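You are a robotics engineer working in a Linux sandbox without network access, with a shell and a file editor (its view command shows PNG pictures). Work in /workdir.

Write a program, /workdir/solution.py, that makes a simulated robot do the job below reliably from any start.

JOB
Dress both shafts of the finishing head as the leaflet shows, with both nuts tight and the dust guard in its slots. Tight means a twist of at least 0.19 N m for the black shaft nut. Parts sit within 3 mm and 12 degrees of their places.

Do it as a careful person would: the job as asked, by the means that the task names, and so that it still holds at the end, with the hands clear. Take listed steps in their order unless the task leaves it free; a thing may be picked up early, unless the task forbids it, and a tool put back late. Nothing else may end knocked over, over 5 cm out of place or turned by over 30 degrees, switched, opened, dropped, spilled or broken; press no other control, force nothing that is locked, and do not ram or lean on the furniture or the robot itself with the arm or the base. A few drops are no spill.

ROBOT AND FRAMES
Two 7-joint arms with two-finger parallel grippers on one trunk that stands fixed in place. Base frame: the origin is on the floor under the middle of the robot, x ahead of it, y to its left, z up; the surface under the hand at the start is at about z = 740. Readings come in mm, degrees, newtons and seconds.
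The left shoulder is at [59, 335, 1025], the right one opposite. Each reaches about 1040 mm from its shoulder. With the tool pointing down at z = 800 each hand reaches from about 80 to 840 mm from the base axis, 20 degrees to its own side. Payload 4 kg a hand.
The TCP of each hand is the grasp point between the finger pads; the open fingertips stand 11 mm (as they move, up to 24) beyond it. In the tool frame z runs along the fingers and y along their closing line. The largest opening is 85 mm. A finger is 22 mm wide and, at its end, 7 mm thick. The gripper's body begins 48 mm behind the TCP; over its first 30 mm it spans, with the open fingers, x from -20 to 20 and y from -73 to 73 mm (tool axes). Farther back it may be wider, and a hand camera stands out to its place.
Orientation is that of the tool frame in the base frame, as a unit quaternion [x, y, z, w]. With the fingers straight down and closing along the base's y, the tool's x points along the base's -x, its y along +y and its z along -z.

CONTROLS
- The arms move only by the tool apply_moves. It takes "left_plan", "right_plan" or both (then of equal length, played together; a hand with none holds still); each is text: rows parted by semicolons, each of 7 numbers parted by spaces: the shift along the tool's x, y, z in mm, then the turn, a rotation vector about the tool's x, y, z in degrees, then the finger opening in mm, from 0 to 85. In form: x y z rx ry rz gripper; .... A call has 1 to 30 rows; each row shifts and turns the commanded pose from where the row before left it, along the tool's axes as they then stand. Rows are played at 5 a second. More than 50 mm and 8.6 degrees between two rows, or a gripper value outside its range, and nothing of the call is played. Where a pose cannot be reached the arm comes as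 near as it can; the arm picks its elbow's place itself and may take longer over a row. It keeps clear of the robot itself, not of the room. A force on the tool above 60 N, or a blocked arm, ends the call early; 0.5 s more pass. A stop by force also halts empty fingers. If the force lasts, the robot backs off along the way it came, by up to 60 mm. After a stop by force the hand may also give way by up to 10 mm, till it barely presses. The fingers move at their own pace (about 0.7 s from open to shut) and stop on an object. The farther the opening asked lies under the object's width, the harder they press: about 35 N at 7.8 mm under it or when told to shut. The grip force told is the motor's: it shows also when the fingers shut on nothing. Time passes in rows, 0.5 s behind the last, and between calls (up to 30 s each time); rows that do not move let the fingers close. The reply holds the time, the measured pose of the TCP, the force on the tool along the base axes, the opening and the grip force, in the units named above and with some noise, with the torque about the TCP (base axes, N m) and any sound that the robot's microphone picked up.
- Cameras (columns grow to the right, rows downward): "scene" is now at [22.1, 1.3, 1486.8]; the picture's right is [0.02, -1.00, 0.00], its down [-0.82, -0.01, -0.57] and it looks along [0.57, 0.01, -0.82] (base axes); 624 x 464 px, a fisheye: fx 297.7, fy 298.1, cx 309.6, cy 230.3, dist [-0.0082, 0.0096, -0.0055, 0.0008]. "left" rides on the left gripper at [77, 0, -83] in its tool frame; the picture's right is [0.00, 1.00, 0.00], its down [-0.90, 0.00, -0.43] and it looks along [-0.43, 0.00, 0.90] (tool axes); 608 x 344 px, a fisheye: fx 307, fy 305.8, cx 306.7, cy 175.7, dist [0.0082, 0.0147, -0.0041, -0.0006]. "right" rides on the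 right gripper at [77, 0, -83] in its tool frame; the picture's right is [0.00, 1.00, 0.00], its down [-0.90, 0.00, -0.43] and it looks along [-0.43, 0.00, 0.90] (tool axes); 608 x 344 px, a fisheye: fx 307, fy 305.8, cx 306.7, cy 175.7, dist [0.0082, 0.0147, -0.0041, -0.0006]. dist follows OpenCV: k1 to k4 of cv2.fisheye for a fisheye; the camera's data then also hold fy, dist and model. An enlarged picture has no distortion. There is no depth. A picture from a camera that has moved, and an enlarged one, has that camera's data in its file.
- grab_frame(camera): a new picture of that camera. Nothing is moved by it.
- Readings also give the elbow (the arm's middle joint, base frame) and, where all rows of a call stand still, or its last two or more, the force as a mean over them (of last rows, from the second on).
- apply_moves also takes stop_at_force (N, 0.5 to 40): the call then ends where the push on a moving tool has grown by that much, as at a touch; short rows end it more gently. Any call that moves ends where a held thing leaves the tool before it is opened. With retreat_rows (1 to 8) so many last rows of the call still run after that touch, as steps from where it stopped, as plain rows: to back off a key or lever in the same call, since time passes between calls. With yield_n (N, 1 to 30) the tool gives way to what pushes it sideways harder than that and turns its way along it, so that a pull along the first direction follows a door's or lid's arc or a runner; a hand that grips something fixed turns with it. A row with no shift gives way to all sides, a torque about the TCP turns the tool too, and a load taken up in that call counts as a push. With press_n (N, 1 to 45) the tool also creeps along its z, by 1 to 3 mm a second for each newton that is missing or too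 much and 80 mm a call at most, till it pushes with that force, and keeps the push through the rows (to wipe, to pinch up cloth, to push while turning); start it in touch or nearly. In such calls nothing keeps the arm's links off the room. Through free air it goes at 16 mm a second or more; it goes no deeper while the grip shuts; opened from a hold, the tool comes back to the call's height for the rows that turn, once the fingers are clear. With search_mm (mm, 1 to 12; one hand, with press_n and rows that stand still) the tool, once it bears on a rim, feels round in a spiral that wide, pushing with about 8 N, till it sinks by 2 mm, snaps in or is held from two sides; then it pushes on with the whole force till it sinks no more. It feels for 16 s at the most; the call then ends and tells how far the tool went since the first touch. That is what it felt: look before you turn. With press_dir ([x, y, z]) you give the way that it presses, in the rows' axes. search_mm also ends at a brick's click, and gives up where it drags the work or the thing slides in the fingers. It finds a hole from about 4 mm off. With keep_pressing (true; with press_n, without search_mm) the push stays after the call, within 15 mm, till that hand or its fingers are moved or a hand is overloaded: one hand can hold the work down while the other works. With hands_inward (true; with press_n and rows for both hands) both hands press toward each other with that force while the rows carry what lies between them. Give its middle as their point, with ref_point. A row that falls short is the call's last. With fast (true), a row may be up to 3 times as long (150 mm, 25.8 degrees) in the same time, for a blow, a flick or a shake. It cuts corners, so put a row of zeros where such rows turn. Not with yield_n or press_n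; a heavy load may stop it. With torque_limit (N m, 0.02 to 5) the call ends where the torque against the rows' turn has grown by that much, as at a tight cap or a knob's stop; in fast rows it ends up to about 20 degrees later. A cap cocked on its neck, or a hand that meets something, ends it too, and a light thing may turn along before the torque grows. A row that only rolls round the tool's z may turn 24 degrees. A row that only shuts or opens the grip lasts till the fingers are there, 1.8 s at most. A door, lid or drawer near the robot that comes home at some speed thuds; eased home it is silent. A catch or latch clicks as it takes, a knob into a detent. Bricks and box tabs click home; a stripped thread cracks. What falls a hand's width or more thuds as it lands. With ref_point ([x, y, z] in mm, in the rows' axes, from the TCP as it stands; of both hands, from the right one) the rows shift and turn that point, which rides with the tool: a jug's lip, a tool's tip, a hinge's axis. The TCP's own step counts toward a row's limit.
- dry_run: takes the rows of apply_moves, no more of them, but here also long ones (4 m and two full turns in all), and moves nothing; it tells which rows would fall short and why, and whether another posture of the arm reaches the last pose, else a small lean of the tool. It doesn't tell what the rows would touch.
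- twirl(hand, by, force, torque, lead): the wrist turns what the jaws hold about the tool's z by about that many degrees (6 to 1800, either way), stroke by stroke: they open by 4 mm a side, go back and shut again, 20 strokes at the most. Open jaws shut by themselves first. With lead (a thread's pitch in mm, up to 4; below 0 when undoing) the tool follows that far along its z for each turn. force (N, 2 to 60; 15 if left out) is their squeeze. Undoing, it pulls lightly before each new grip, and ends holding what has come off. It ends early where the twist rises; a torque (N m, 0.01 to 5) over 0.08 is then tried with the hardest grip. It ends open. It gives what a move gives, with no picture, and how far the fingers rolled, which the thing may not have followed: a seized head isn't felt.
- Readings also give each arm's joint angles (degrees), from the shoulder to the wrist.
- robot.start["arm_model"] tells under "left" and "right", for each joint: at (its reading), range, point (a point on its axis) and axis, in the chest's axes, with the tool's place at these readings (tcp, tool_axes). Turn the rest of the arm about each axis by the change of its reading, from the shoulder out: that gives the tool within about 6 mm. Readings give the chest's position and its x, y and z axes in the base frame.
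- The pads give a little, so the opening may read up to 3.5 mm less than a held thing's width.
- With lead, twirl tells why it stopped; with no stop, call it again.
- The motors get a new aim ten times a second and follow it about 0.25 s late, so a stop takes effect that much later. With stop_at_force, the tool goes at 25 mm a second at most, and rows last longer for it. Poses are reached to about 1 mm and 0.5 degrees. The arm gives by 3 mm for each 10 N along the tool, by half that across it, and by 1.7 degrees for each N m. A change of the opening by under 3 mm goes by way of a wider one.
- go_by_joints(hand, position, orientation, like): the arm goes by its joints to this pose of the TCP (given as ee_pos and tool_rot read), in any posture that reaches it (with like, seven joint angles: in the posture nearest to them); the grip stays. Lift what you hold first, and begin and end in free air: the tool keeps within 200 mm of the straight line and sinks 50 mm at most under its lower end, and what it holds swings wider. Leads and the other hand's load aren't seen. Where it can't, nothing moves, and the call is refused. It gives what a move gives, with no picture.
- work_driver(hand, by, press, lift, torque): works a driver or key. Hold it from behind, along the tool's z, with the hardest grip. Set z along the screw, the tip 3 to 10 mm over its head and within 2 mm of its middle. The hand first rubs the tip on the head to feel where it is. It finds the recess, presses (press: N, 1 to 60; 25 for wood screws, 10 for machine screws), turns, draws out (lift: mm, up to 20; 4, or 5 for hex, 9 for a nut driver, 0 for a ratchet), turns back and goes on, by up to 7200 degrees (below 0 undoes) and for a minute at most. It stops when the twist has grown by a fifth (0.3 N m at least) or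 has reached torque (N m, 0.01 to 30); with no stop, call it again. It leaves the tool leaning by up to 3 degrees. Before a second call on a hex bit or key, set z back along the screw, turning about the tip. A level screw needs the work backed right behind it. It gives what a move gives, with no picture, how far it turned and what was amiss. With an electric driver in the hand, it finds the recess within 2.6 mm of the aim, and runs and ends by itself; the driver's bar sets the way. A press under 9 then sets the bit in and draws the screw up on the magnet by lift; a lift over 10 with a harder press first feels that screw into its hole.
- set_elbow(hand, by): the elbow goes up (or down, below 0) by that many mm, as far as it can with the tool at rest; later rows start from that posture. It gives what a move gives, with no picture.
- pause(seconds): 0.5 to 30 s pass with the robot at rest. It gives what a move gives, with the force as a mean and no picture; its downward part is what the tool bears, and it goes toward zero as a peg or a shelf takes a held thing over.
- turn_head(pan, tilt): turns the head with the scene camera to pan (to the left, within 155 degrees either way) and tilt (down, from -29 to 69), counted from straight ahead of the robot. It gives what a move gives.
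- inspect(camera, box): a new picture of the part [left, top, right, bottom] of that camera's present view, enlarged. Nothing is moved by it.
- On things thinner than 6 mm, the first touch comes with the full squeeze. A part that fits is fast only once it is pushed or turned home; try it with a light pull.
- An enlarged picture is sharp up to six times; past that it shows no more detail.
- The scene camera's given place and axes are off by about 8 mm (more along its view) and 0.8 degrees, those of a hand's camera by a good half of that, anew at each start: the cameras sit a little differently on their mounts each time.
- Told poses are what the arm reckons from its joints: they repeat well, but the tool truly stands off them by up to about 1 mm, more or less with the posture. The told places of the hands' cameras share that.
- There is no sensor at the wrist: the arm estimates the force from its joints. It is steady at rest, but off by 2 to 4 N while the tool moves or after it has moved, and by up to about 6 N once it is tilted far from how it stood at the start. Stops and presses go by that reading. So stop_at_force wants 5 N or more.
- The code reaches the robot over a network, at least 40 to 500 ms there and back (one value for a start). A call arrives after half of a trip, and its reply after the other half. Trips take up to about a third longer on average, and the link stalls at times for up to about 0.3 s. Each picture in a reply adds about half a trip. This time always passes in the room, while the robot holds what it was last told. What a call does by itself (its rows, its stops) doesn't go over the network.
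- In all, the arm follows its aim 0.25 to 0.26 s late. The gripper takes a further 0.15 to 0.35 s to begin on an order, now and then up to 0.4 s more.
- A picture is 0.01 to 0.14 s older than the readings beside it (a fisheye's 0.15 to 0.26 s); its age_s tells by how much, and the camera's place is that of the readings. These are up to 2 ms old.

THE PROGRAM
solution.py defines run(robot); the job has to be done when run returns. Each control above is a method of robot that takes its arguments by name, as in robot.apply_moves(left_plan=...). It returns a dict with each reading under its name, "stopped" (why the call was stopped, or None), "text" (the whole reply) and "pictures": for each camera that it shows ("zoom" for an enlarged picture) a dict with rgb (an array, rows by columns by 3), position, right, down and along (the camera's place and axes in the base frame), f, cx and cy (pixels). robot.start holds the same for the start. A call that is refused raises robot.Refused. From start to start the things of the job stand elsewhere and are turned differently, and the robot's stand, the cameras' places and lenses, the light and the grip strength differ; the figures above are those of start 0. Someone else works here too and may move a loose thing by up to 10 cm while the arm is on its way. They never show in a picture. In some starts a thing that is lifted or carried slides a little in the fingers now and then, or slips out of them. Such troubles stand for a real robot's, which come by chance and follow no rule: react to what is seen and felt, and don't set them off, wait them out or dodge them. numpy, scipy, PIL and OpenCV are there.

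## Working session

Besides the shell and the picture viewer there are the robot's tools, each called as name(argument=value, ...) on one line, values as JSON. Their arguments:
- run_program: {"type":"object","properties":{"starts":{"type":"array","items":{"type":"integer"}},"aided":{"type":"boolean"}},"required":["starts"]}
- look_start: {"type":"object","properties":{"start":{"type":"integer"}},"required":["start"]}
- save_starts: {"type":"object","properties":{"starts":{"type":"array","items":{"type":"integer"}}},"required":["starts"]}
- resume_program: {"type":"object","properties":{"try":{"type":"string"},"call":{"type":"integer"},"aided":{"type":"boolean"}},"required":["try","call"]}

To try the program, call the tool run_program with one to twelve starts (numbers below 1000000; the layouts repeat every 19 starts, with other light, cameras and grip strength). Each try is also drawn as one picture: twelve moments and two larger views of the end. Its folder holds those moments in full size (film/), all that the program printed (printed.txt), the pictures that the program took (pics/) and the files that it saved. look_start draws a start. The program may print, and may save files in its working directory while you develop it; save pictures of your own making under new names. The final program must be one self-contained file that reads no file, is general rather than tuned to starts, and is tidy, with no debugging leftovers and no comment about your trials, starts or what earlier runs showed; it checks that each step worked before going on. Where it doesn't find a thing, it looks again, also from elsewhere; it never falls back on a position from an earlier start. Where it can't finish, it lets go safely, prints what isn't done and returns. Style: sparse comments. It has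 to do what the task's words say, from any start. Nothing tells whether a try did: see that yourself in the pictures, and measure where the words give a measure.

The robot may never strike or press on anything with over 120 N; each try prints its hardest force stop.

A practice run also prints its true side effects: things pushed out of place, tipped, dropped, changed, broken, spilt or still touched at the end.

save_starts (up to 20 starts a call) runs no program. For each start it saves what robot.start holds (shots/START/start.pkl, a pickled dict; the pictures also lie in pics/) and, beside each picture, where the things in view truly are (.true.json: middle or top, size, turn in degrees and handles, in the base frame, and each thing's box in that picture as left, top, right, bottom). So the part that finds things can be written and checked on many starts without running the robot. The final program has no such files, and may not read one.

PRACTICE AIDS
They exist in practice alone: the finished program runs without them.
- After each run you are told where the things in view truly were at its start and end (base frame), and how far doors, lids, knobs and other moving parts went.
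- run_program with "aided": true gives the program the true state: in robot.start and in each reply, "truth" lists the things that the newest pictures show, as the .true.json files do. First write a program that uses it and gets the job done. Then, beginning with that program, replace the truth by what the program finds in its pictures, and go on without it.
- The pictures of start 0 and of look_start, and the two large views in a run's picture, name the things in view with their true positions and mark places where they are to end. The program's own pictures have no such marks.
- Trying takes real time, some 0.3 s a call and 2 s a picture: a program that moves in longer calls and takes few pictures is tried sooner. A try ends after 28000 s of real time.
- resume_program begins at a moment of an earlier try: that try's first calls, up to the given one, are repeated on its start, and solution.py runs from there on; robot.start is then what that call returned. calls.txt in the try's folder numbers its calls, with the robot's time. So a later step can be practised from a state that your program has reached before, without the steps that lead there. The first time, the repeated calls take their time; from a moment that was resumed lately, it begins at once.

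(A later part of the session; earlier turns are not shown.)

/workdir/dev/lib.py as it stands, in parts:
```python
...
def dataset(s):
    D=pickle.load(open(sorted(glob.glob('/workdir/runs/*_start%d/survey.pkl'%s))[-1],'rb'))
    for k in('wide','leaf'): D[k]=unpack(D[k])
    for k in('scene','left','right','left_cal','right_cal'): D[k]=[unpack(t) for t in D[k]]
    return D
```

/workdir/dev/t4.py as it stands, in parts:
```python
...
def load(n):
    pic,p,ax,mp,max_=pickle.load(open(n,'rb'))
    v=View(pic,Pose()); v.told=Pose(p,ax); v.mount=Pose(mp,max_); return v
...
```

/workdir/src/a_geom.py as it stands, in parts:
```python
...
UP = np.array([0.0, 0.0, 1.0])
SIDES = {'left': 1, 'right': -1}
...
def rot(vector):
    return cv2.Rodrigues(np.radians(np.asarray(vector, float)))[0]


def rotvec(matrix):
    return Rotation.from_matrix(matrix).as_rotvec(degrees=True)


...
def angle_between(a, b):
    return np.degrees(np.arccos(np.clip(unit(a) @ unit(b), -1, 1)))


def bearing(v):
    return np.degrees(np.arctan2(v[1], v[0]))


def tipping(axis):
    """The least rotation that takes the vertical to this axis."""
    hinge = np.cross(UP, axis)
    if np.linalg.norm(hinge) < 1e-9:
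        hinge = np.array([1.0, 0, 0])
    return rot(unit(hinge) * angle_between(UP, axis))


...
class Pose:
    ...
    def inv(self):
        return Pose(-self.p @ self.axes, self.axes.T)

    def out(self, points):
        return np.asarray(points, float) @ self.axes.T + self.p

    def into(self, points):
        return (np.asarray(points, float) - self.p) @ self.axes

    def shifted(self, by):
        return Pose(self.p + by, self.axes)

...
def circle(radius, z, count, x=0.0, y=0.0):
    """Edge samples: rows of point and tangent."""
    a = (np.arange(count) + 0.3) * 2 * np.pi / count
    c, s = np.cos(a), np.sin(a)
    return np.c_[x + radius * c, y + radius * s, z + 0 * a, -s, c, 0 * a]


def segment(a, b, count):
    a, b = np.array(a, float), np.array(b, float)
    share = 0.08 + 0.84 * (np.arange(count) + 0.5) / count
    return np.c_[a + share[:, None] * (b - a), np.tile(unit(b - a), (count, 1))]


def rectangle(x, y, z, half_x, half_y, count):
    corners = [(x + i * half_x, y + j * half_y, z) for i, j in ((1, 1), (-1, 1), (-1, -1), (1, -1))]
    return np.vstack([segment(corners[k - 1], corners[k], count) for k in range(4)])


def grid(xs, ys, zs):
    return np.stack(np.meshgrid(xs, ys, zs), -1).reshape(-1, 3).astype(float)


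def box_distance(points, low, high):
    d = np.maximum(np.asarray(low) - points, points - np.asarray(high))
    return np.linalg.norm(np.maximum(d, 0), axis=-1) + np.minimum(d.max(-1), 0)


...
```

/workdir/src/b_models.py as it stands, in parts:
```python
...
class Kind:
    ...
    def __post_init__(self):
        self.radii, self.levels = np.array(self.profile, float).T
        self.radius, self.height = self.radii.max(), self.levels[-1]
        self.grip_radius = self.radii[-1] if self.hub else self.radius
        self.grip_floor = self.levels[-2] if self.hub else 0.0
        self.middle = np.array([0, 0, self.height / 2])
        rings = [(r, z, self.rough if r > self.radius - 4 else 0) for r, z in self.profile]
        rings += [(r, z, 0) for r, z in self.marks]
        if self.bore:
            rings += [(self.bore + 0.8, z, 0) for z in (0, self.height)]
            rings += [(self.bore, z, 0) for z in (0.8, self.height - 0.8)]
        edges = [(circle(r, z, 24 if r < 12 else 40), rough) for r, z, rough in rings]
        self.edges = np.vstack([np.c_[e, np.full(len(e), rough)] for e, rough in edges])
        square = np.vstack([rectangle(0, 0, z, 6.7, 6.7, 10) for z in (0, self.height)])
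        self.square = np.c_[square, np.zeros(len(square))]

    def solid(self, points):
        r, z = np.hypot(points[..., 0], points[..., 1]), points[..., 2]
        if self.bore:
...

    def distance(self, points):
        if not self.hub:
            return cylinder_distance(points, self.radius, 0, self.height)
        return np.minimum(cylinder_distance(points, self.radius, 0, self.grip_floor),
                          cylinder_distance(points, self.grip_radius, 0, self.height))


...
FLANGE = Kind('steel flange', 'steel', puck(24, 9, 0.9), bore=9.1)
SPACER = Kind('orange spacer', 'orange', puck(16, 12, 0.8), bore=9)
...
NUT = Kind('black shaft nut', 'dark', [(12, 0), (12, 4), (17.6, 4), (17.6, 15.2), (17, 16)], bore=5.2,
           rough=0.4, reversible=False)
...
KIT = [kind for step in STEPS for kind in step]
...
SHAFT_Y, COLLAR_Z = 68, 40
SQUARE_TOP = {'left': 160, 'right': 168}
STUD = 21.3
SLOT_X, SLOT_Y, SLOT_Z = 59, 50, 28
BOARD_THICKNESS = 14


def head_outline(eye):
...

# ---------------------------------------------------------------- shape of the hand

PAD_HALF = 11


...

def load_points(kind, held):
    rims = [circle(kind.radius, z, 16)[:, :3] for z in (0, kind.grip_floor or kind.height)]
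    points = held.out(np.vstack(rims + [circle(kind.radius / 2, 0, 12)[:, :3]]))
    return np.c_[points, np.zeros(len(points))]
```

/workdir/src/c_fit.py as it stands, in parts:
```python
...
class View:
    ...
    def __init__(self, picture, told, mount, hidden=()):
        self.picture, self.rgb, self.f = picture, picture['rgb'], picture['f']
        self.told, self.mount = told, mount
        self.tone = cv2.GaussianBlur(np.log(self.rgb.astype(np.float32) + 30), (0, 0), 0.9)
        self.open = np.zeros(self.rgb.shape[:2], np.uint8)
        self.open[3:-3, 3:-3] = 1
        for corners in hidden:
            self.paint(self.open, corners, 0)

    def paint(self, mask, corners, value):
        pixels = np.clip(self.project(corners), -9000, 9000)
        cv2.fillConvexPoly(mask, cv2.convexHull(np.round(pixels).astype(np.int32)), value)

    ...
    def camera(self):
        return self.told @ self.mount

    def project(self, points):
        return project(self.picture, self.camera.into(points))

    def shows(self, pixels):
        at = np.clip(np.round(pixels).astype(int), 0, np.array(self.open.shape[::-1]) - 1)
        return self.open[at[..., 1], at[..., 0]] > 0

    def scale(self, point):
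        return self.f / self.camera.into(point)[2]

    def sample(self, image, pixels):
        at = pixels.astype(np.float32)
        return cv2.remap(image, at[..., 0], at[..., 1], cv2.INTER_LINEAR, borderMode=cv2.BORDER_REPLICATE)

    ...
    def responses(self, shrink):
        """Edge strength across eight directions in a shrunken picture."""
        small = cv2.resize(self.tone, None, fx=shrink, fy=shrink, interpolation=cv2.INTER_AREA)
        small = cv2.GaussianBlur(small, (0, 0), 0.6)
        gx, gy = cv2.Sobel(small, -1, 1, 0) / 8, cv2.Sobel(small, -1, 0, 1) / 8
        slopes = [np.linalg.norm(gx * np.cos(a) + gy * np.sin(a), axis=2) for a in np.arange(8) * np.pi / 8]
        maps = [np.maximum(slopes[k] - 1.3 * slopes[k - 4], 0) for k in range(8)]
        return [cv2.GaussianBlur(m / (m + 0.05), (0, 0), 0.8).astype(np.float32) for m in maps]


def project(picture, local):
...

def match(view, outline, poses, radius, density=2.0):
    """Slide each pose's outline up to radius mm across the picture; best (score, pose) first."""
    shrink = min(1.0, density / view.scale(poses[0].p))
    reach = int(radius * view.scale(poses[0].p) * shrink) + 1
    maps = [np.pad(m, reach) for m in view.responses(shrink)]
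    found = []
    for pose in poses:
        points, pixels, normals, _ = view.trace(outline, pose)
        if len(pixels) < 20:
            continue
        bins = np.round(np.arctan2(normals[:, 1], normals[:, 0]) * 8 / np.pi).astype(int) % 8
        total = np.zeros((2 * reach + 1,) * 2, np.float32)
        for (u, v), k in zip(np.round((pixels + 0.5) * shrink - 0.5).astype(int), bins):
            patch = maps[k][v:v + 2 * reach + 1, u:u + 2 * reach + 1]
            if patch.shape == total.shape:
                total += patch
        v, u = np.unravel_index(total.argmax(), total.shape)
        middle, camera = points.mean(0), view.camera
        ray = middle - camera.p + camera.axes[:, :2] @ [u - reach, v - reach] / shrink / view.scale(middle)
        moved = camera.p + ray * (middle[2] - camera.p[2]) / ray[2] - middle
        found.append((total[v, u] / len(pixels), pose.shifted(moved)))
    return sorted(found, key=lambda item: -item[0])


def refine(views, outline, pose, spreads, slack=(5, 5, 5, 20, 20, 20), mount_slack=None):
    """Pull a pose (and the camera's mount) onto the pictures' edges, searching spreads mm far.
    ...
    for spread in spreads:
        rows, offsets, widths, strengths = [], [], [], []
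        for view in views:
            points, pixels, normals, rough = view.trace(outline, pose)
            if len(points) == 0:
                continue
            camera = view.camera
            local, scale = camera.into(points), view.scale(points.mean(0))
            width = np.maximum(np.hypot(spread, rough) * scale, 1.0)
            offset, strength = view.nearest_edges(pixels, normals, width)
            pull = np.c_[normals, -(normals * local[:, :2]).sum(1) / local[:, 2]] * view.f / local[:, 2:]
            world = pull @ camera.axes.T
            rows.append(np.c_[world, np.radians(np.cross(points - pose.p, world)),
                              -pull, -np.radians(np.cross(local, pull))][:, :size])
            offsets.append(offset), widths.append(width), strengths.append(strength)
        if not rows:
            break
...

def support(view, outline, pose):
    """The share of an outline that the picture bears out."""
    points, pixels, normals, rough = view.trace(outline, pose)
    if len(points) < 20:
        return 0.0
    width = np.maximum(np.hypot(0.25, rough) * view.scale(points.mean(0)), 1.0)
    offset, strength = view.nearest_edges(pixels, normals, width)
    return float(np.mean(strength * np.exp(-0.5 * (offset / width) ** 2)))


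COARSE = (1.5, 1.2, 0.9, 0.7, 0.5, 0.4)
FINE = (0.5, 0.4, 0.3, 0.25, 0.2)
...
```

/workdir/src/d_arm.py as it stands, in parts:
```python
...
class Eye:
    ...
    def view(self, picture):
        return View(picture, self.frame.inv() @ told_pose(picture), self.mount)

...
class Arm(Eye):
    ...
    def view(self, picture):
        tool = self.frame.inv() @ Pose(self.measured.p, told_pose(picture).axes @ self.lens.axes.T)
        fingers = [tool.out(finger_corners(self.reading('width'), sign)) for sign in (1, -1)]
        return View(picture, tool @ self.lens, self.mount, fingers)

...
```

View /tmp/a.png

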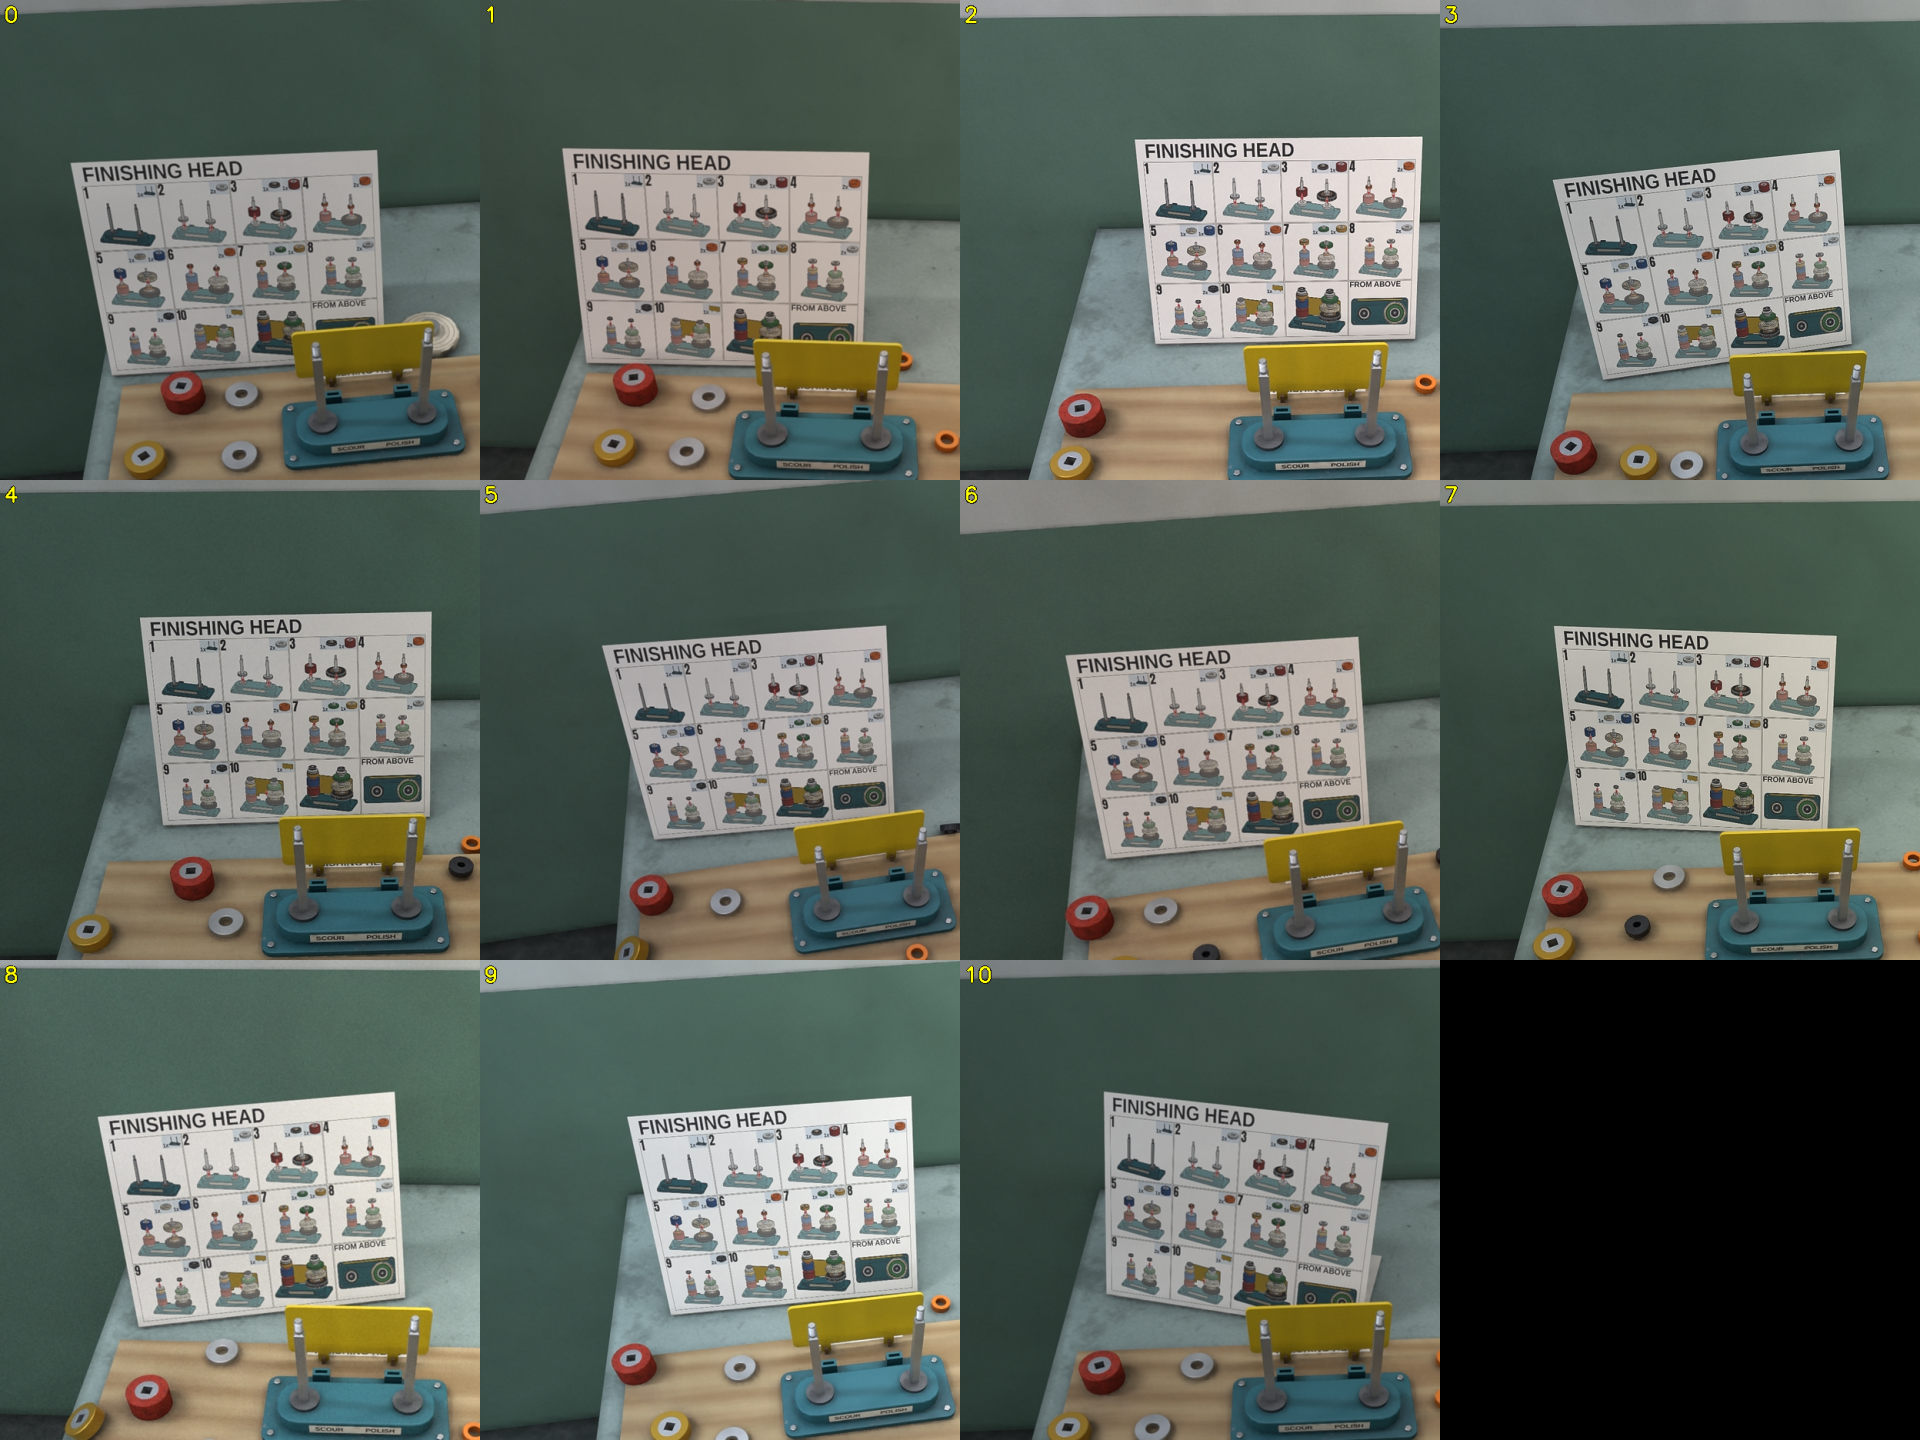

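```bash
cd /workdir; python3 - <<'E'
s=open('src/b_models.py').read()
s=s.replace("BOARD_THICKNESS = 14\n","""BOARD = ((-160, -360, -14), (140, 360, 0))
PLATE = ((-51, -125, 0), (67, 125, 8))
TABLE_Z = BOARD[0][2]
""")
s=s.replace('''

# ---------------------------------------------------------------- shape of the hand
''','''

def station_outline(eye):
    tops = [rectangle(*np.mean(box, 0)[:2], box[1][2], *np.ptp(box, axis=0)[:2] / 2, count)
            for box, count in ((BOARD, 40), (PLATE, 12))]
    edges = np.vstack(tops)
    return np.vstack([np.c_[edges, np.full(len(edges), 0.5)], head_outline(eye)])


# ---------------------------------------------------------------- shape of the hand
''')
open('src/b_models.py','w').write(s)
E
cat > dev/t7.py <<'E'
exec(open('/workdir/dev/lib.py').read())
from scipy.optimize import least_squares
def ray(v,u): return v.camera.axes@[(u[0]-v.picture['cx'])/v.f,(u[1]-v.picture['cy'])/v.f,1]
ims=[];R={}
for s in range(11):
    D=dataset(s); vs=D['scene']; t=time.time()
    f=match(vs[1],station_outline,[Pose(axes=rot([0,0,x])) for x in(-3,0,3)],50,0.5)
    head=refine(vs,station_outline,f[0][1],(6,6,5,5,4,4,3,3,2,2,1.5,1,.7,.5),(30,30,20,2,2,5))
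    print(s,f[0][1].p,head.p,rotvec(head.axes),[round(support(v,station_outline,head),2) for v in vs],round(time.time()-t,2),end=' ')
    R[s]=(head.p,head.axes)
    v=D['leaf']; v.told=head.inv()@v.told
    c=v.rgb.astype(float); m=((c.min(2)>110)&(c.max(2)-c.min(2)<40)&(c[...,0]>c[...,1]*0.95)).astype(np.uint8); m[:100]=0
    m=cv2.morphologyEx(m,cv2.MORPH_OPEN,np.ones((2,2)))
    n,l,st,_=cv2.connectedComponentsWithStats(cv2.dilate(m,np.ones((7,7)))); k=1+st[1:,4].argmax(); y,x=np.nonzero((l==k)&(m>0)); P=np.c_[x,y]
    tl,tr,bl=P[(x+y).argmin()],P[(y-x).argmin()],P[(x-y).argmin()]
    br=P[(x+y).argmax()]
    def corners(q):
        p=Pose([q[0],q[1],-14],rot([0,0,q[2]])@rot([0,q[3],0])); return p.out([[0,q[4]/2,q[5]],[0,-q[4]/2,q[5]],[0,q[4]/2,0],[0,-q[4]/2,0]])
    if s in(2,3,4,7,8):
        r=least_squares(lambda q:(v.project(corners(q))-[tl,tr,bl,br]).ravel(),[220,120,0,20,400,300]); print(r.x,np.abs(r.fun).max().round(1))
    else: print()
pickle.dump(R,open('dev/scene_reg.pkl','wb'))
E
python3 dev/t7.py
```

```text
0 [26.43  0.62  0.  ] [19.15  2.82  8.31] [ 0.26 -0.81  0.03] [0.75, 0.74, 0.74] 0.48 
1 [ 7.79 -1.68 -0.  ] [ 6.6  -0.44  2.4 ] [ 0.05 -0.63 -0.6 ] [0.74, 0.75, 0.75] 0.5 
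2 [ 2.66  1.8  -0.  ] [ 9.07  2.54 -7.21] [ 0.57 -0.25  0.08] [0.73, 0.76, 0.74] 0.5 [247.63  42.35  -0.79  31.88 423.69 302.55] 0.6
3 [-4.64  2.16 -0.  ] [  6.57   1.76 -12.84] [ 0.33  0.44 -0.21] [0.75, 0.78, 0.78] 0.58 [210.14 109.8    8.43  30.17 422.04 300.94] 0.1
4 [16.37  5.14 -0.  ] [22.02  4.99 -5.22] [ 0.42 -0.59 -0.3 ] [0.73, 0.75, 0.74] 0.5 [235.88  82.01   1.12  30.29 421.91 301.73] 0.2
5 [15.09 -8.36  0.  ] [11.67 -8.94  4.49] [-0.55 -0.7   0.05] [0.74, 0.77, 0.75] 0.54 
6 [-28.92   9.78   0.  ] [-14.45   8.36 -16.56] [ 0.48  0.09 -0.14] [0.73, 0.73, 0.72] 0.62 
7 [-4.31 11.67 -0.  ] [ 3.96 11.67 -9.69] [ 0.45  0.17 -0.22] [0.72, 0.76, 0.72] 0.55 [245.98 143.95  -4.61  31.14 425.51 296.34] 2.5
8 [  3.01 -13.37  -0.  ] [ 12.4  -14.03  -8.96] [-0.56 -0.4  -0.52] [0.69, 0.74, 0.74] 0.54 [221.62 135.42  10.9   31.18 422.62 301.53] 0.5
9 [ 6.24 -6.74  0.  ] [ 0.6  -6.28  7.67] [-0.31 -0.13 -0.33] [0.8, 0.79, 0.72] 0.49 
10 [-2.74 -3.71 -0.  ] [-3.67 -3.48  2.58] [-0.37 -0.5  -0.16] [0.74, 0.75, 0.72] 0.55 
```

```bash
cd /workdir; cat >> dev/lib.py <<'E'
KINDS={k.name:k for k in KIT}
def registered(s):
    D=dataset(s); h=Pose(*pickle.load(open('/workdir/dev/scene_reg.pkl','rb'))[s])
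    for v in D['scene']+[D['leaf'],D['wide']]: v.told=h.inv()@v.told
    st=pickle.load(open('/workdir/shots/%d/start.pkl'%s,'rb'))
    D['parts']=[(KINDS[t['name']],np.array(t['centre'])-D['frame'],t.get('tilt',0),t) for t in D['truth'] if t['name'] in KINDS]
    return D
E
cat > dev/t8.py <<'E'
exec(open('/workdir/dev/lib.py').read())
from collections import defaultdict
S=defaultdict(list)
for s in range(11):
    D=registered(s)
    for cam in('scene','left','right'):
        for v in D[cam]:
            def col(P):
                px=v.project(P); px=px[v.shows(px)]
                return np.log(v.sample(v.rgb,px[None])[0]+12.) if len(px) else np.zeros((0,3))
            w=col(grid(np.arange(-150,135,6),np.arange(-350,350,6),[0])); w=w[(w[:,0]>w[:,2]+.15)&(w[:,0]<w[:,2]+.7)]
            if len(w)<100: continue
            w=np.median(w,0); c='S' if cam=='scene' else 'H'
            S[c,'woodabs'].append(w[None])
            S[c,'wood'].append(col(grid(np.arange(-150,-60,9),np.arange(-350,350,9),[0]))-w)
            S[c,'table'].append(col(np.vstack([grid([-212,-206],np.arange(-350,350,6),[-14]),grid(np.arange(150,250,8),np.arange(-350,-230,8),[-14])]))-w)
            S[c,'teal'].append(col(grid([-20,0,20],np.arange(-30,30,6),[32]))-w)
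            if c=='S': S[c,'guard'].append(col(grid([104],np.arange(-40,40,6),[50,70,90]))-w)
            for k,p,tilt,t in D['parts']:
                if tilt>3: continue
                r={FLANGE:17,SPACER:12.5,NUT:12}.get(k,k.radius-7); z=k.grip_floor or k.height
                S[c,k.name].append(col(circle(r,z-k.height/2,24)[:,:3]+p)-w)
for key in sorted(S):
    a=np.vstack(S[key]); f=np.c_[a[:,0]-a[:,1],a[:,2]-a[:,1],a.max(1) if key[1]=='woodabs' else a[:,1]]
    q=np.percentile(f,[4,50,96],0); print(key[0],key[1].ljust(22),len(a),' rg',q[:,0],' bg',q[:,1],' L',q[:,2])
print(D['parts'][0][3])
E
python3 dev/t8.py
```

```text
H black bristle wheel    154  rg [-0.15 -0.1  -0.07]  bg [0.19 0.23 0.26]  L [-0.97 -0.78 -0.64]
H black shaft nut        419  rg [-0.2  -0.16 -0.13]  bg [0.25 0.29 0.34]  L [-0.69 -0.6  -0.48]
H blue scouring drum     115  rg [-0.7  -0.64 -0.59]  bg [0.69 0.71 0.74]  L [-0.43 -0.34 -0.26]
H brass edge burnisher   432  rg [0.04 0.06 0.08]  bg [-0.62 -0.57 -0.53]  L [0.12 0.18 0.29]
H green felt wheel       366  rg [-0.78 -0.7  -0.62]  bg [-0.24 -0.19 -0.13]  L [-0.23 -0.13 -0.03]
H orange spacer          1850  rg [0.26 0.34 0.38]  bg [-0.44 -0.34 -0.22]  L [-0.07  0.01  0.09]
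H red scouring drum      383  rg [0.65 0.72 0.78]  bg [0.05 0.09 0.14]  L [-0.84 -0.77 -0.68]
H steel flange           1649  rg [-0.2  -0.16 -0.13]  bg [0.22 0.25 0.31]  L [0.32 0.46 0.61]
H table                  6015  rg [-0.28 -0.25 -0.08]  bg [0.16 0.22 0.26]  L [-0.83  0.05  0.19]
H teal                   545  rg [-0.66 -0.61 -0.54]  bg [0.3  0.32 0.34]  L [-0.27 -0.16 -0.09]
H white cloth mop        157  rg [-0.13 -0.11 -0.08]  bg [0.08 0.14 0.18]  L [-0.26  0.1   0.43]
H wood                   16230  rg [-0.68 -0.01  0.03]  bg [-0.2   0.    0.25]  L [-0.44  0.01  0.37]
H woodabs                88  rg [0.11 0.15 0.21]  bg [-0.32 -0.24 -0.2 ]  L [4.95 5.09 5.27]
S black bristle wheel    152  rg [-0.13 -0.11 -0.08]  bg [0.2  0.23 0.26]  L [-0.96 -0.78 -0.63]
S black shaft nut        396  rg [-0.2  -0.17 -0.14]  bg [0.27 0.3  0.33]  L [-0.76 -0.64 -0.54]
S blue scouring drum     120  rg [-0.69 -0.64 -0.59]  bg [0.69 0.71 0.74]  L [-0.41 -0.34 -0.24]
S brass edge burnisher   216  rg [0.05 0.06 0.08]  bg [-0.6  -0.57 -0.54]  L [-0.09 -0.04 -0.01]
S green felt wheel       351  rg [-0.78 -0.71 -0.63]  bg [-0.23 -0.18 -0.13]  L [-0.19 -0.11 -0.04]
S guard                  682  rg [-0.02  0.    0.02]  bg [-1.26 -1.16 -1.05]  L [-0.25 -0.13 -0.06]
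S orange spacer          1591  rg [0.03 0.37 0.4 ]  bg [-0.64 -0.46 -0.3 ]  L [-0.09 -0.01  0.04]
S red scouring drum      271  rg [0.67 0.72 0.78]  bg [0.06 0.1  0.13]  L [-0.85 -0.77 -0.69]
S steel flange           1389  rg [-0.19 -0.17 -0.15]  bg [0.24 0.27 0.29]  L [0.11 0.25 0.47]
S table                  6817  rg [-0.28 -0.25 -0.03]  bg [0.02 0.23 0.25]  L [-0.89  0.05  0.19]
S teal                   454  rg [-0.71 -0.66 -0.61]  bg [0.32 0.34 0.36]  L [-0.26 -0.18 -0.12]
S white cloth mop        138  rg [-0.13 -0.12 -0.01]  bg [-1.13  0.15  0.17]  L [-0.17  0.19  0.29]
S wood                   13145  rg [-0.69 -0.01  0.03]  bg [-0.19  0.01  0.27]  L [-0.54  0.    0.3 ]
S woodabs                33  rg [0.12 0.15 0.19]  bg [-0.29 -0.24 -0.21]  L [4.96 5.05 5.27]
{'name': 'steel flange', 'centre': [506.0, 20.0, 758.0], 'size': [48.0, 48.0, 9.0], 'yaw': -171.0, 'tilt': 0, 'foot_top_z': [754.0, 763.0]}
```

```bash
cd /workdir; python3 - <<'E'
s=open('src/c_fit.py').read()
s=s[:s.index('COARSE = ')]
s=s.replace('''        self.open[3:-3, 3:-3] = 1
''','''        self.open[3:-3, 3:-3] = 1
        self.maps = {}
''')
s=s.replace('''        """Edge strength across eight directions in a shrunken picture."""
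''','''        """Edge strength across eight directions in a shrunken picture."""
        if shrink in self.maps:
            return self.maps[shrink]
''').replace('''        return [cv2.GaussianBlur(m / (m + 0.05), (0, 0), 0.8).astype(np.float32) for m in maps]
''','''        self.maps[shrink] = [cv2.GaussianBlur(m / (m + 0.05), (0, 0), 0.8).astype(np.float32) for m in maps]
        return self.maps[shrink]
''')
s=s.replace("    shrink = min(1.0, density / view.scale(poses[0].p))\n","    shrink = 1 / max(1, round(2 * view.scale(poses[0].p) / density) / 2)\n")
s=s.replace("def match(view, outline, poses, radius, density=2.0):","def match(view, outline, poses, radius, density):")
s=s.replace('''best (score, pose) first."""''','''the best fit first."""''').replace('''    return sorted(found, key=lambda item: -item[0])''','''    return [pose for _, pose in sorted(found, key=lambda item: -item[0])]''')
s+='''def converge(first, last, count):
    return np.geomspace(first, last, count)


def settle(views, kind, pose, slack=(5, 5, 5, 20, 20, 20), square=True):
    """Refine a part's pose, with the turn of its square hole if asked; returns (support, pose)."""
    pose = refine(views, kind.round_outline, pose, converge(1.5, 0.4, 6), slack)
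    outline = kind.outline if square else kind.round_outline
    if square and not kind.bore:
        face = kind.square[40:] if pose.into(views[-1].camera.p)[2] > 0 else kind.square[:40]
        turns = [pose @ Pose(axes=rot([0, 0, a])) for a in range(-45, 45, 2)]
        pose = max(turns, key=lambda turned: support(views[-1], lambda eye: face, turned, 0.35))
    pose = refine(views, outline, pose, converge(0.5, 0.25, 4), slack)
    return np.mean([support(view, outline, pose) for view in views]), pose


def cone(tilts):
    """Directions at these angles from the vertical, about 15 degrees apart."""
    return [rot([0, 0, a]) @ rot([0, tilt, 0]) @ UP for tilt in tilts
            for a in np.linspace(0, 360, max(1, round(22 * np.sin(np.radians(tilt)))), endpoint=False)]


def floor_height(points):
    """The height of what lies under these points, leaving its very edge aside."""
    height = np.full(points.shape[:-1], float(TABLE_Z))
    for low, high in (BOARD, PLATE, HOUSING):
        height[(abs(points - np.add(low, high) / 2) < np.subtract(high, low) / 2 - 3)[..., :2].all(-1)] = high[2]
    return height


def lay(view, kind, pose):
    """Move a part along its line of sight till it rests on the bench."""
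    ray = pose.out(kind.middle) - view.camera.p
    shifts = (np.arange(70, TABLE_Z, -1.0) - pose.out(kind.middle)[2])[:, None] * ray / ray[2]
    points = pose.out(kind.hull) + shifts[:, None]
    return pose.shifted(shifts[((points[..., 2] - floor_height(points)).min(1) < 0.5).argmax()])


def triangulate(views, kind, pose):
    """Move a part along the last view's line of sight to where the first view shows it."""
    other = match(views[0], kind.round_outline, [pose], 8, 1.5)
    if not other:
        return pose
    near, far = views[-1].camera.p, views[0].camera.p
    rays = np.c_[pose.out(kind.middle) - near, far - other[0].out(kind.middle)]
    return pose.shifted((np.linalg.lstsq(rays, far - near, rcond=None)[0][0] - 1) * rays[:, 0])


def locate(views, kind, middle, radius, axes, tries=5):
    """Find a part within radius of middle, its axis near one of axes; returns (support, pose)."""
    guesses = [Pose(middle, tipping(axis)) @ Pose(-kind.middle) for axis in axes]
    guesses = [lay(views[-1], kind, guess) for guess in guesses]
    poses = [lay(views[-1], kind, pose) for pose in match(views[-1], kind.round_outline, guesses, radius, 1.2)[:tries]]
    if len(views) > 1:
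        poses += [triangulate(views, kind, pose) for pose in poses[:3]]
    fits = [settle(views, kind, pose, (4, 4, 2, 20, 20, 20), square=False) for pose in poses]
    return max(fits, key=lambda fit: fit[0], default=(0.0, None))
'''
s=s.replace("def support(view, outline, pose):","def support(view, outline, pose, spread=0.25):").replace("np.hypot(0.25, rough)","np.hypot(spread, rough)")
open('src/c_fit.py','w').write(s)
s=open('src/b_models.py').read()
s=s.replace('''    def distance(self, points):''','''    def round_outline(self, eye):
        return self.outline(eye, square=False)

    def distance(self, points):''')
s=s.replace('''        self.square = np.c_[square, np.zeros(len(square))]
''','''        self.square = np.c_[square, np.zeros(len(square))]
        shell = self.profile + [(share * self.radii[0], 0) for share in (0.5, 0.75)]
        self.hull = np.vstack([circle(r, z, 20)[:, :3] for r, z in shell])
''')
s=s.replace("TABLE_Z = BOARD[0][2]\n","""HOUSING = ((-33, -105, 0), (33, 105, 34))
TABLE = ((-220, -1200, -54), (600, 400, -14))
TRAY = ((50, -640, -14), (420, -390, 12))
TABLE_Z = BOARD[0][2]
GUARD = ((-2.5, -100, 0), (2.5, 100, 105))
LEAFLET = ((0, -211, 0), (3, 211, 301))
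LEAFLET_LEAN = 30.5
""")
s=s.replace('''def station_outline(eye):''','''def leaflet_outline(eye):
    corners = [(0, y, z) for y, z in ((-211, 0), (211, 0), (211, 301), (-211, 301))]
    return np.c_[np.vstack([segment(corners[k - 1], corners[k], 40) for k in range(4)]), np.ones(160)]


def station_outline(eye):''')
s=s[:s.index('def load_points')]+'''def load_points(kind, held):
    return np.c_[held.out(kind.hull), np.zeros(len(kind.hull))]
'''
open('src/b_models.py','w').write(s)
s=open('src/a_geom.py').read()
s=s.replace('''def box_distance(''','''def corners(box):
    return grid(*zip(*box))


def box_distance(''')
open('src/a_geom.py','w').write(s)
import re
for f in('src/b_models.py','src/c_fit.py'):
    s=open(f).read()
    s=s.replace("corners = [(0, y, z) for y, z in","ends = [(0, y, z) for y, z in").replace("segment(corners[k - 1], corners[k], 40)","segment(ends[k - 1], ends[k], 40)")
    s=s.replace("for corners in hidden:\n            self.paint(self.open, corners, 0)","for points in hidden:\n            self.paint(self.open, points)").replace("def paint(self, mask, corners, value):\n        pixels = np.clip(self.project(corners)","def paint(self, mask, points):\n        \"\"\"Clear the hull of these points in a mask.\"\"\"\n        pixels = np.clip(self.project(points)").replace(".astype(np.int32)), value)",".astype(np.int32)), 0)")
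    open(f,'w').write(s)
s=open('src/a_geom.py').read()
s=s.replace("    corners = [(x + i","    ends = [(x + i").replace("segment(corners[k - 1], corners[k], count)","segment(ends[k - 1], ends[k], count)")
open('src/a_geom.py','w').write(s)
E
cat > src/e_bench.py <<'E'


# ---------------------------------------------------------------- what is on the bench

# Colours beside the board's wood: log red/green, log blue/green, their tolerance, range of log brightness.
PALETTE = {
    'wood': (0, 0, 0.06, -0.7, 0.25), 'table': (-0.26, 0.22, 0.035, -0.4, 0.2),
    'teal': (-0.62, 0.32, 0.1, -0.8, 0), 'yellow': (0, -1.1, 0.15, -0.4, 0.3),
    'steel': (-0.16, 0.26, 0.035, -0.1, 0.7), 'dark': (-0.14, 0.27, 0.05, -1.3, -0.5),
    'cream': (-0.11, 0.14, 0.035, 0, 0.5), 'orange': (0.36, -0.38, 0.1, -0.5, 0.15),
    'red': (0.7, 0.1, 0.12, -1.2, -0.5), 'blue': (-0.62, 0.7, 0.11, -0.8, -0.2),
    'brass': (0.06, -0.56, 0.08, -0.6, 0.35), 'green': (-0.68, -0.18, 0.11, -0.6, 0.05),
}
TILTS = cone([0, 14, 28, 42, 56])
ON_EDGE = cone([90])


def shades(view):
    """Log red/green, log blue/green and log brightness of each pixel."""
    level = np.log(cv2.GaussianBlur(view.rgb.astype(np.float32), (0, 0), 1) + 12)
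    return np.dstack([level[..., 0] - level[..., 1], level[..., 2] - level[..., 1], level[..., 1]])


def wood_shade(view, shade):
    pixels = view.project(grid(np.arange(-150, 135, 5), np.arange(-350, 350, 5), [0]))
    seen = view.sample(shade, pixels[None])[0][view.shows(pixels)]
    wood = seen[(abs(seen[:, 0] - 0.15) < 0.13) & (abs(seen[:, 1] + 0.25) < 0.14)]
    return np.median(wood, 0) if len(wood) > 60 else np.array([0.15, -0.25, 4.95])


def colour_labels(view):
    """Each pixel's index in the palette, or -1."""
    shade = shades(view)
    red, blue, light = np.moveaxis(shade - wood_shade(view, shade), -1, 0)
    costs = np.array([((red - r) ** 2 + (blue - b) ** 2) / width ** 2 + ((light - np.clip(light, low, high)) / 0.1) ** 2
                      for r, b, width, low, high in PALETTE.values()])
    return np.where(costs.min(0) < 9, costs.argmin(0), -1)


def colour_share(view, mask, kind, pose):
    """How much of a part's outer face shows its colour."""
    top = pose.into(view.camera.p)[2] > kind.height / 2
    radius = (kind.radius + kind.bore) / 2 if kind.bore else kind.radius - 6
    pixels = view.project(pose.out(circle(radius, top * (kind.grip_floor or kind.height), 30)[:, :3]))
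    return view.sample(mask.astype(np.float32), pixels[None])[0].mean()


@dataclass(eq=False)
class Part:
    kind: Kind
    pose: Pose
    credit: float = 0.0             # how well and how lately it was seen
    failures: int = 0

    @property
    def middle(self):
        return self.pose.out(self.kind.middle)


class Bench:
    """Where things are, in the finishing head's frame."""

    def __init__(self):
        self.parts = []
        self.stacks = {side: [] for side in SIDES}
        self.guard = None
        self.leaflet = None

    def seat(self, side):
        return COLLAR_Z + sum(part.kind.height for part in self.stacks[side])

    def fitted(self):
        return [part for stack in self.stacks.values() for part in stack]

    def loose(self, kind):
        return [part for part in self.parts if part.kind is kind]

    def wanted(self, kind):
        return KIT.count(kind) - sum(part.kind is kind for part in self.fitted())

    def blinds(self):
        """Hulls of what hides or mimics the parts."""
        hulls = [corners(TRAY), self.leaflet.out(corners(LEAFLET)), self.guard.out(corners(GUARD))]
        for side, sign in SIDES.items():
            hulls.append(circle(21, COLLAR_Z, 12, y=sign * SHAFT_Y)[:, :3])
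            hulls.append(grid([-7, 7], sign * SHAFT_Y + np.array([-7, 7]), [COLLAR_Z, SQUARE_TOP[side] + STUD]))
        return hulls + [part.pose.out(1.04 * part.kind.hull) for part in self.fitted()]

    def survey(self, view):
        """Note the loose parts that a picture shows, and return them."""
        labels, free, seen = colour_labels(view), view.open.copy(), []
        for hull in self.blinds():
            view.paint(free, hull)
        xs, ys = np.arange(-230, 340, 2.0), np.arange(-600, 420, 2.0)
        plane = grid(xs, ys, [5])
        pixels = view.project(plane).reshape(len(ys), len(xs), 2)
        inside = view.shows(pixels)
        for kind in sorted(set(KIT), key=lambda kind: (-kind.radius, kind.name)):
            mask = labels == list(PALETTE).index(kind.colour)
            size = int(kind.radius) // 2 * 2 + 1
            disc = cv2.getStructuringElement(cv2.MORPH_ELLIPSE, (size, size)).astype(np.float32)
            flat = view.sample((mask & (free > 0)).astype(np.float32), pixels) * inside
            fill = cv2.filter2D(flat, -1, disc / disc.sum(), borderType=cv2.BORDER_CONSTANT)
            for _ in range(self.wanted(kind) and self.wanted(kind) + 3):
                if fill.max() < 0.3:
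                    break
                middle = plane[fill.argmax()]
                fill[np.linalg.norm(plane - middle, axis=1).reshape(fill.shape) < 1.6 * kind.radius] = 0
                credit, pose = self.identify(view, mask, kind, middle)
                if credit > 0.4:
                    view.paint(free, pose.out(1.06 * kind.hull))
                    seen.append(self.note(kind, pose, credit))
        return [part for part in seen if part in self.parts]

    @staticmethod
    def identify(view, mask, kind, middle):
        rim = middle + circle(0.8 * kind.radius, 0, 12)[:, :3]
        best = 0.0, None
        if view.shows(view.project(rim)).mean() < 0.8:
            return best
        for axes in ([UP], TILTS + ON_EDGE + ([] if kind.reversible else [-axis for axis in TILTS[:18]])):
            credit, pose = locate([view], kind, middle, 0.4 * kind.radius + 4, axes)
            if credit > best[0] and colour_share(view, mask, kind, pose) > 0.4:
                best = credit, pose
            if best[0] > 0.62:
                break
        return best

    def note(self, kind, pose, credit):
        """Take a sighting in; beyond the kit's count, the least credible part of that kind goes."""
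        near = [part for part in self.loose(kind) if np.linalg.norm(part.middle - pose.out(kind.middle)) < 30]
        part = near[0] if near else Part(kind, pose)
        if credit >= part.credit:
            part.pose, part.credit = pose, credit
        if not near:
            self.parts.append(part)
            if len(self.loose(kind)) > self.wanted(kind):
                self.parts.remove(min(self.loose(kind), key=lambda other: other.credit))
        return part

    def age(self):
        for part in self.parts:
            part.credit *= 0.6

    def obstacles(self, skip):
        """Each obstacle's bounding corners and distance function, with a margin for what is unsure."""
        boxes = [(Pose(), TABLE, 0), (Pose(), (np.add(BOARD[0], -1.5), np.add(BOARD[1], (1.5, 1.5, 0))), 0),
                 (Pose(), PLATE, 2), (Pose(), HOUSING, 2), (Pose(), TRAY, 5),
                 (Pose(), ((-60, -1200, -14), (600, TRAY[0][1], 160)), 0),
                 (Pose(), ((SLOT_X - 7, -SLOT_Y - 12, 0), (SLOT_X + 7, SLOT_Y + 12, SLOT_Z)), 1),
                 (self.leaflet, (LEAFLET[0], (150, *LEAFLET[1][1:])), 8)]
        boxes += [(Pose([0, sign * SHAFT_Y, 0]), ((-6, -6, 0), (6, 6, SQUARE_TOP[side] + STUD)), 2)
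                  for side, sign in SIDES.items()]
        if skip is not GUARD:
            boxes.append((self.guard, GUARD, 4))
        found = [(pose.out(corners(box)), lambda points, pose=pose, box=box, margin=margin:
                  box_distance(pose.into(points), *box) - margin) for pose, box, margin in boxes]
        found += [(part.pose.out(part.kind.hull), lambda points, part=part, margin=2 * (part in self.parts):
                   part.kind.distance(part.pose.into(points)) - margin)
                  for part in self.parts + self.fitted() if part is not skip]
        return found

    def clearance(self, poses, points, skip=None, cap=12):
        """For each tool pose, the room left round these points (rows of x, y, z, radius), cap at most."""
        placed = np.array([pose.out(points[:, :3]) for pose in poses])
        room = np.full(placed.shape[:2], float(cap))
        radii = np.broadcast_to(points[:, 3], room.shape)
        reach = (radii + cap + 8)[..., None]
        low, high = placed - reach, placed + reach
        for hull, distance in self.obstacles(skip):
            near = ((high > hull.min(0)) & (low < hull.max(0))).all(-1)
            if near.any():
                room[near] = np.minimum(room[near], distance(placed[near]) - radii[near])
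        return room.min(1)


def find_leaflet(view):
    lean = rot([0, LEAFLET_LEAN, 0])
    guesses = [Pose([230, 90, TABLE_Z], rot([0, 0, turn]) @ lean) for turn in range(-21, 22, 3)]
    poses = [refine([view], leaflet_outline, pose, converge(8, 1, 10), (30, 30, 1, 0.3, 0.3, 5))
             for pose in match(view, leaflet_outline, guesses, 160, 0.2)[:4]]
    best = max(poses, key=lambda pose: support(view, leaflet_outline, pose), default=None)
    return best if best and support(view, leaflet_outline, best) > 0.5 else None
E
cat > dev/t9.py <<'E'
exec(open('/workdir/dev/lib.py').read())
def report(b,D,tag):
    out=[];errs=[]
    used=set()
    for k,p,tilt,t in D['parts']:
        c=[q for q in b.loose(k) if np.linalg.norm(q.middle-p)<30]
        if not c: out.append('MISS %s %s tilt %d'%(k.name,p,tilt)); continue
        q=c[0]; used.add(q); e=q.middle-p; tl=angle_between(q.pose.z,UP); tl=min(tl,180-tl) if k.reversible else tl; errs.append(np.linalg.norm(e))
        if np.linalg.norm(e)>6 or abs(tl-tilt)>8 or q.credit<.5: out.append('%s %s e=%s tilt %d/%d cr %.2f'%(k.name,p,e.round(),tl,tilt,q.credit))
    out+=['extra %s %s %.2f'%(q.kind.name,q.middle.round(),q.credit) for q in b.parts if q not in used]
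    print(tag,len(b.parts),'median err %.1f'%np.median(errs),*out,sep='\n    ' if out else ' ')
for s in map(int,sys.argv[1:]):
    D=registered(s); b=Bench(); b.guard=Pose([107,0,0]); t=time.time(); b.leaflet=find_leaflet(D['leaf'])
    print('==',s,b.leaflet.p,bearing(b.leaflet.axes[:,1])-90,support(D['leaf'],leaflet_outline,b.leaflet))
    for v in D['scene']: b.survey(v)
    report(b,D,'scene %.1fs'%(time.time()-t)); b.parts=[]; t=time.time()
    for v in D['left']+D['right']: b.survey(v)
    report(b,D,'hand %.1fs'%(time.time()-t))
E
export OMP_NUM_THREADS=1; (python3 dev/t9.py 0 1 2 3 4 > /tmp/o1 2>&1 & python3 dev/t9.py 5 6 7 8 9 10 > /tmp/o2 2>&1; wait; cat /tmp/o1 /tmp/o2)
```

```text
== 0 [168.79 170.79 -10.88] -1.1741607990821734 0.8551869000881187
scene 6.5s
    16
    median err 1.2
    white cloth mop [ 199. -115.    1.] e=[-1. -1.  1.] tilt 1/0 cr 0.47
    orange spacer [ 154. -318.    1.] e=[-2.  0.  4.] tilt 12/90 cr 0.44
    extra black shaft nut [ -35. -236.    8.] 0.76
hand 16.2s
    16
    median err 1.6
    extra black shaft nut [ -35. -236.   10.] 0.72
== 1 [177.05 160.5  -11.45] 1.8267375284858502 0.8552571605349805
scene 9.6s
    16
    median err 0.9
    white cloth mop [-115. -387.   10.] e=[-6.  7. -4.] tilt 168/11 cr 0.62
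    orange spacer [ 192. -111.   -8.] e=[ 0.  0. -0.] tilt 0/0 cr 0.47
    extra black shaft nut [-201.  168.   -6.] 0.73
hand 18.2s
    15
    median err 1.8
    steel flange [-133.  197.    4.] e=[-0. -0.  1.] tilt 10/0 cr 0.65
    MISS white cloth mop [-115. -387.   10.] tilt 11
    extra black shaft nut [-201.  169.   -6.] 0.72
== 2 [244.94  42.75 -10.88] -0.7002645222767256 0.9606905356493218
scene 7.8s
    16
    median err 0.6
    black shaft nut [-173.  -78.   -2.] e=[-1. -1. -3.] tilt 10/24 cr 0.66
    extra black shaft nut [-179.  -18.   -7.] 0.77
hand 16.2s
    16
    median err 1.1
    steel flange [-192.   94.  -10.] e=[-1.  1.  1.] tilt 9/0 cr 0.65
    steel flange [-91. 229.   4.] e=[0. 0. 2.] tilt 8/0 cr 0.67
    steel flange [-99.  40.   4.] e=[-0.  0.  1.] tilt 8/0 cr 0.66
    extra black shaft nut [-180.  -18.   -5.] 0.70
== 3 [207.88 110.5  -10.93] 8.488019458384215 0.9401190927514496
scene 6.0s
    15
    median err 0.6
    white cloth mop [-165. -349.   14.] e=[-6.  5. 12.] tilt 16/17 cr 0.79
    MISS black shaft nut [-183.  239.   -6.] tilt 0
    extra black shaft nut [-90. -29.   8.] 0.81
hand 12.6s
    16
    median err 1.5
    white cloth mop [-165. -349.   14.] e=[0. 1. 6.] tilt 16/17 cr 0.75
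    black shaft nut [-183.  239.   -6.] e=[-2.  0. -2.] tilt 9/0 cr 0.68
    extra black shaft nut [-90. -29.  11.] 0.72
== 4 [235.65  82.38 -11.48] 1.8227075118839906 0.9021464716366893
scene 6.0s
    15
    median err 0.8
    orange spacer [ 166. -184.   -8.] e=[-13.   3.  12.] tilt 2/0 cr 0.74
    white cloth mop [-125. -384.   10.] e=[-10.   9.   2.] tilt 167/12 cr 0.68
    MISS orange spacer [164. -93.  -8.] tilt 0
    extra black shaft nut [ 101. -157.    8.] 0.77
hand 13.4s
    15
    median err 0.8
    MISS white cloth mop [-125. -384.   10.] tilt 12
    extra black shaft nut [ 101. -157.    9.] 0.72
== 5 [215.99 134.91 -11.  ] -3.0129363933846776 0.9347436465943547
scene 6.8s
    16
    median err 1.2
    orange spacer [-174.  -47.   -1.] e=[ 2. -2. -7.] tilt 22/30 cr 0.72
    extra black shaft nut [  91. -232.   18.] 0.47
hand 17.0s
    16
    median err 1.0
    steel flange [ 63. 224.   4.] e=[-1. -1.  1.] tilt 11/0 cr 0.65
    extra black shaft nut [-234.  157.    2.] 0.67
== 6 [223.24 134.68 -11.03] -3.2176707314228707 0.8612736005748344
scene 6.4s
    16
    median err 1.1
    white cloth mop [-145. -370.   13.] e=[-10.  12.   4.] tilt 165/15 cr 0.71
    extra black shaft nut [ 115. -177.    8.] 0.77
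hand 14.4s
    16
    median err 1.2
    steel flange [-194.  280.  -10.] e=[-0.  0.  1.] tilt 12/0 cr 0.68
    steel flange [ 94. 259.   4.] e=[ 1. -0.  1.] tilt 11/0 cr 0.68
    extra black shaft nut [ 115. -178.   10.] 0.73
== 7 [235.93 145.97 -12.  ] -5.344276420337323 0.9331574771161172
scene 8.0s
    16
    median err 0.9
    white cloth mop [-147. -367.   14.] e=[-8. 10.  3.] tilt 163/16 cr 0.74
    extra black shaft nut [-152.  -37.    9.] 0.77
hand 15.2s
    15
    median err 0.9
    steel flange [-95. 104.   4.] e=[ 1.  0. -0.] tilt 8/0 cr 0.64
    steel flange [-72. 199.   4.] e=[ 1. -1.  2.] tilt 13/0 cr 0.61
    MISS white cloth mop [-147. -367.   14.] tilt 16
    extra black shaft nut [-152.  -36.   11.] 0.72
== 8 [218.48 135.53 -10.73] 11.058869923623774 0.9288411660355734
scene 6.6s 15 median err 0.8
hand 17.0s 15 median err 1.3
== 9 [228.99  89.56 -10.79] -1.1132607418161058 0.958258930242905
scene 6.3s
    15
    median err 1.2
    MISS black shaft nut [-121.  205.    8.] tilt 0
    extra black shaft nut [-179.  -76.   -7.] 0.77
hand 16.2s
    16
    median err 1.3
    extra black shaft nut [-180.  -76.   -6.] 0.71
== 10 [224.77 137.43 -12.13] -14.674153418582293 0.7936255843871927
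scene 7.4s
    16
    median err 0.9
    white cloth mop [ -76. -372.   12.] e=[-10.  11.   4.] tilt 165/14 cr 0.72
    MISS steel flange [ 95. 178.   4.] tilt 0
    extra black shaft nut [-197.  -77.   -6.] 0.75
    extra steel flange [272. -81.  10.] 0.74
hand 15.0s
    16
    median err 1.8
    extra black shaft nut [-198.  -77.   -5.] 0.68
```

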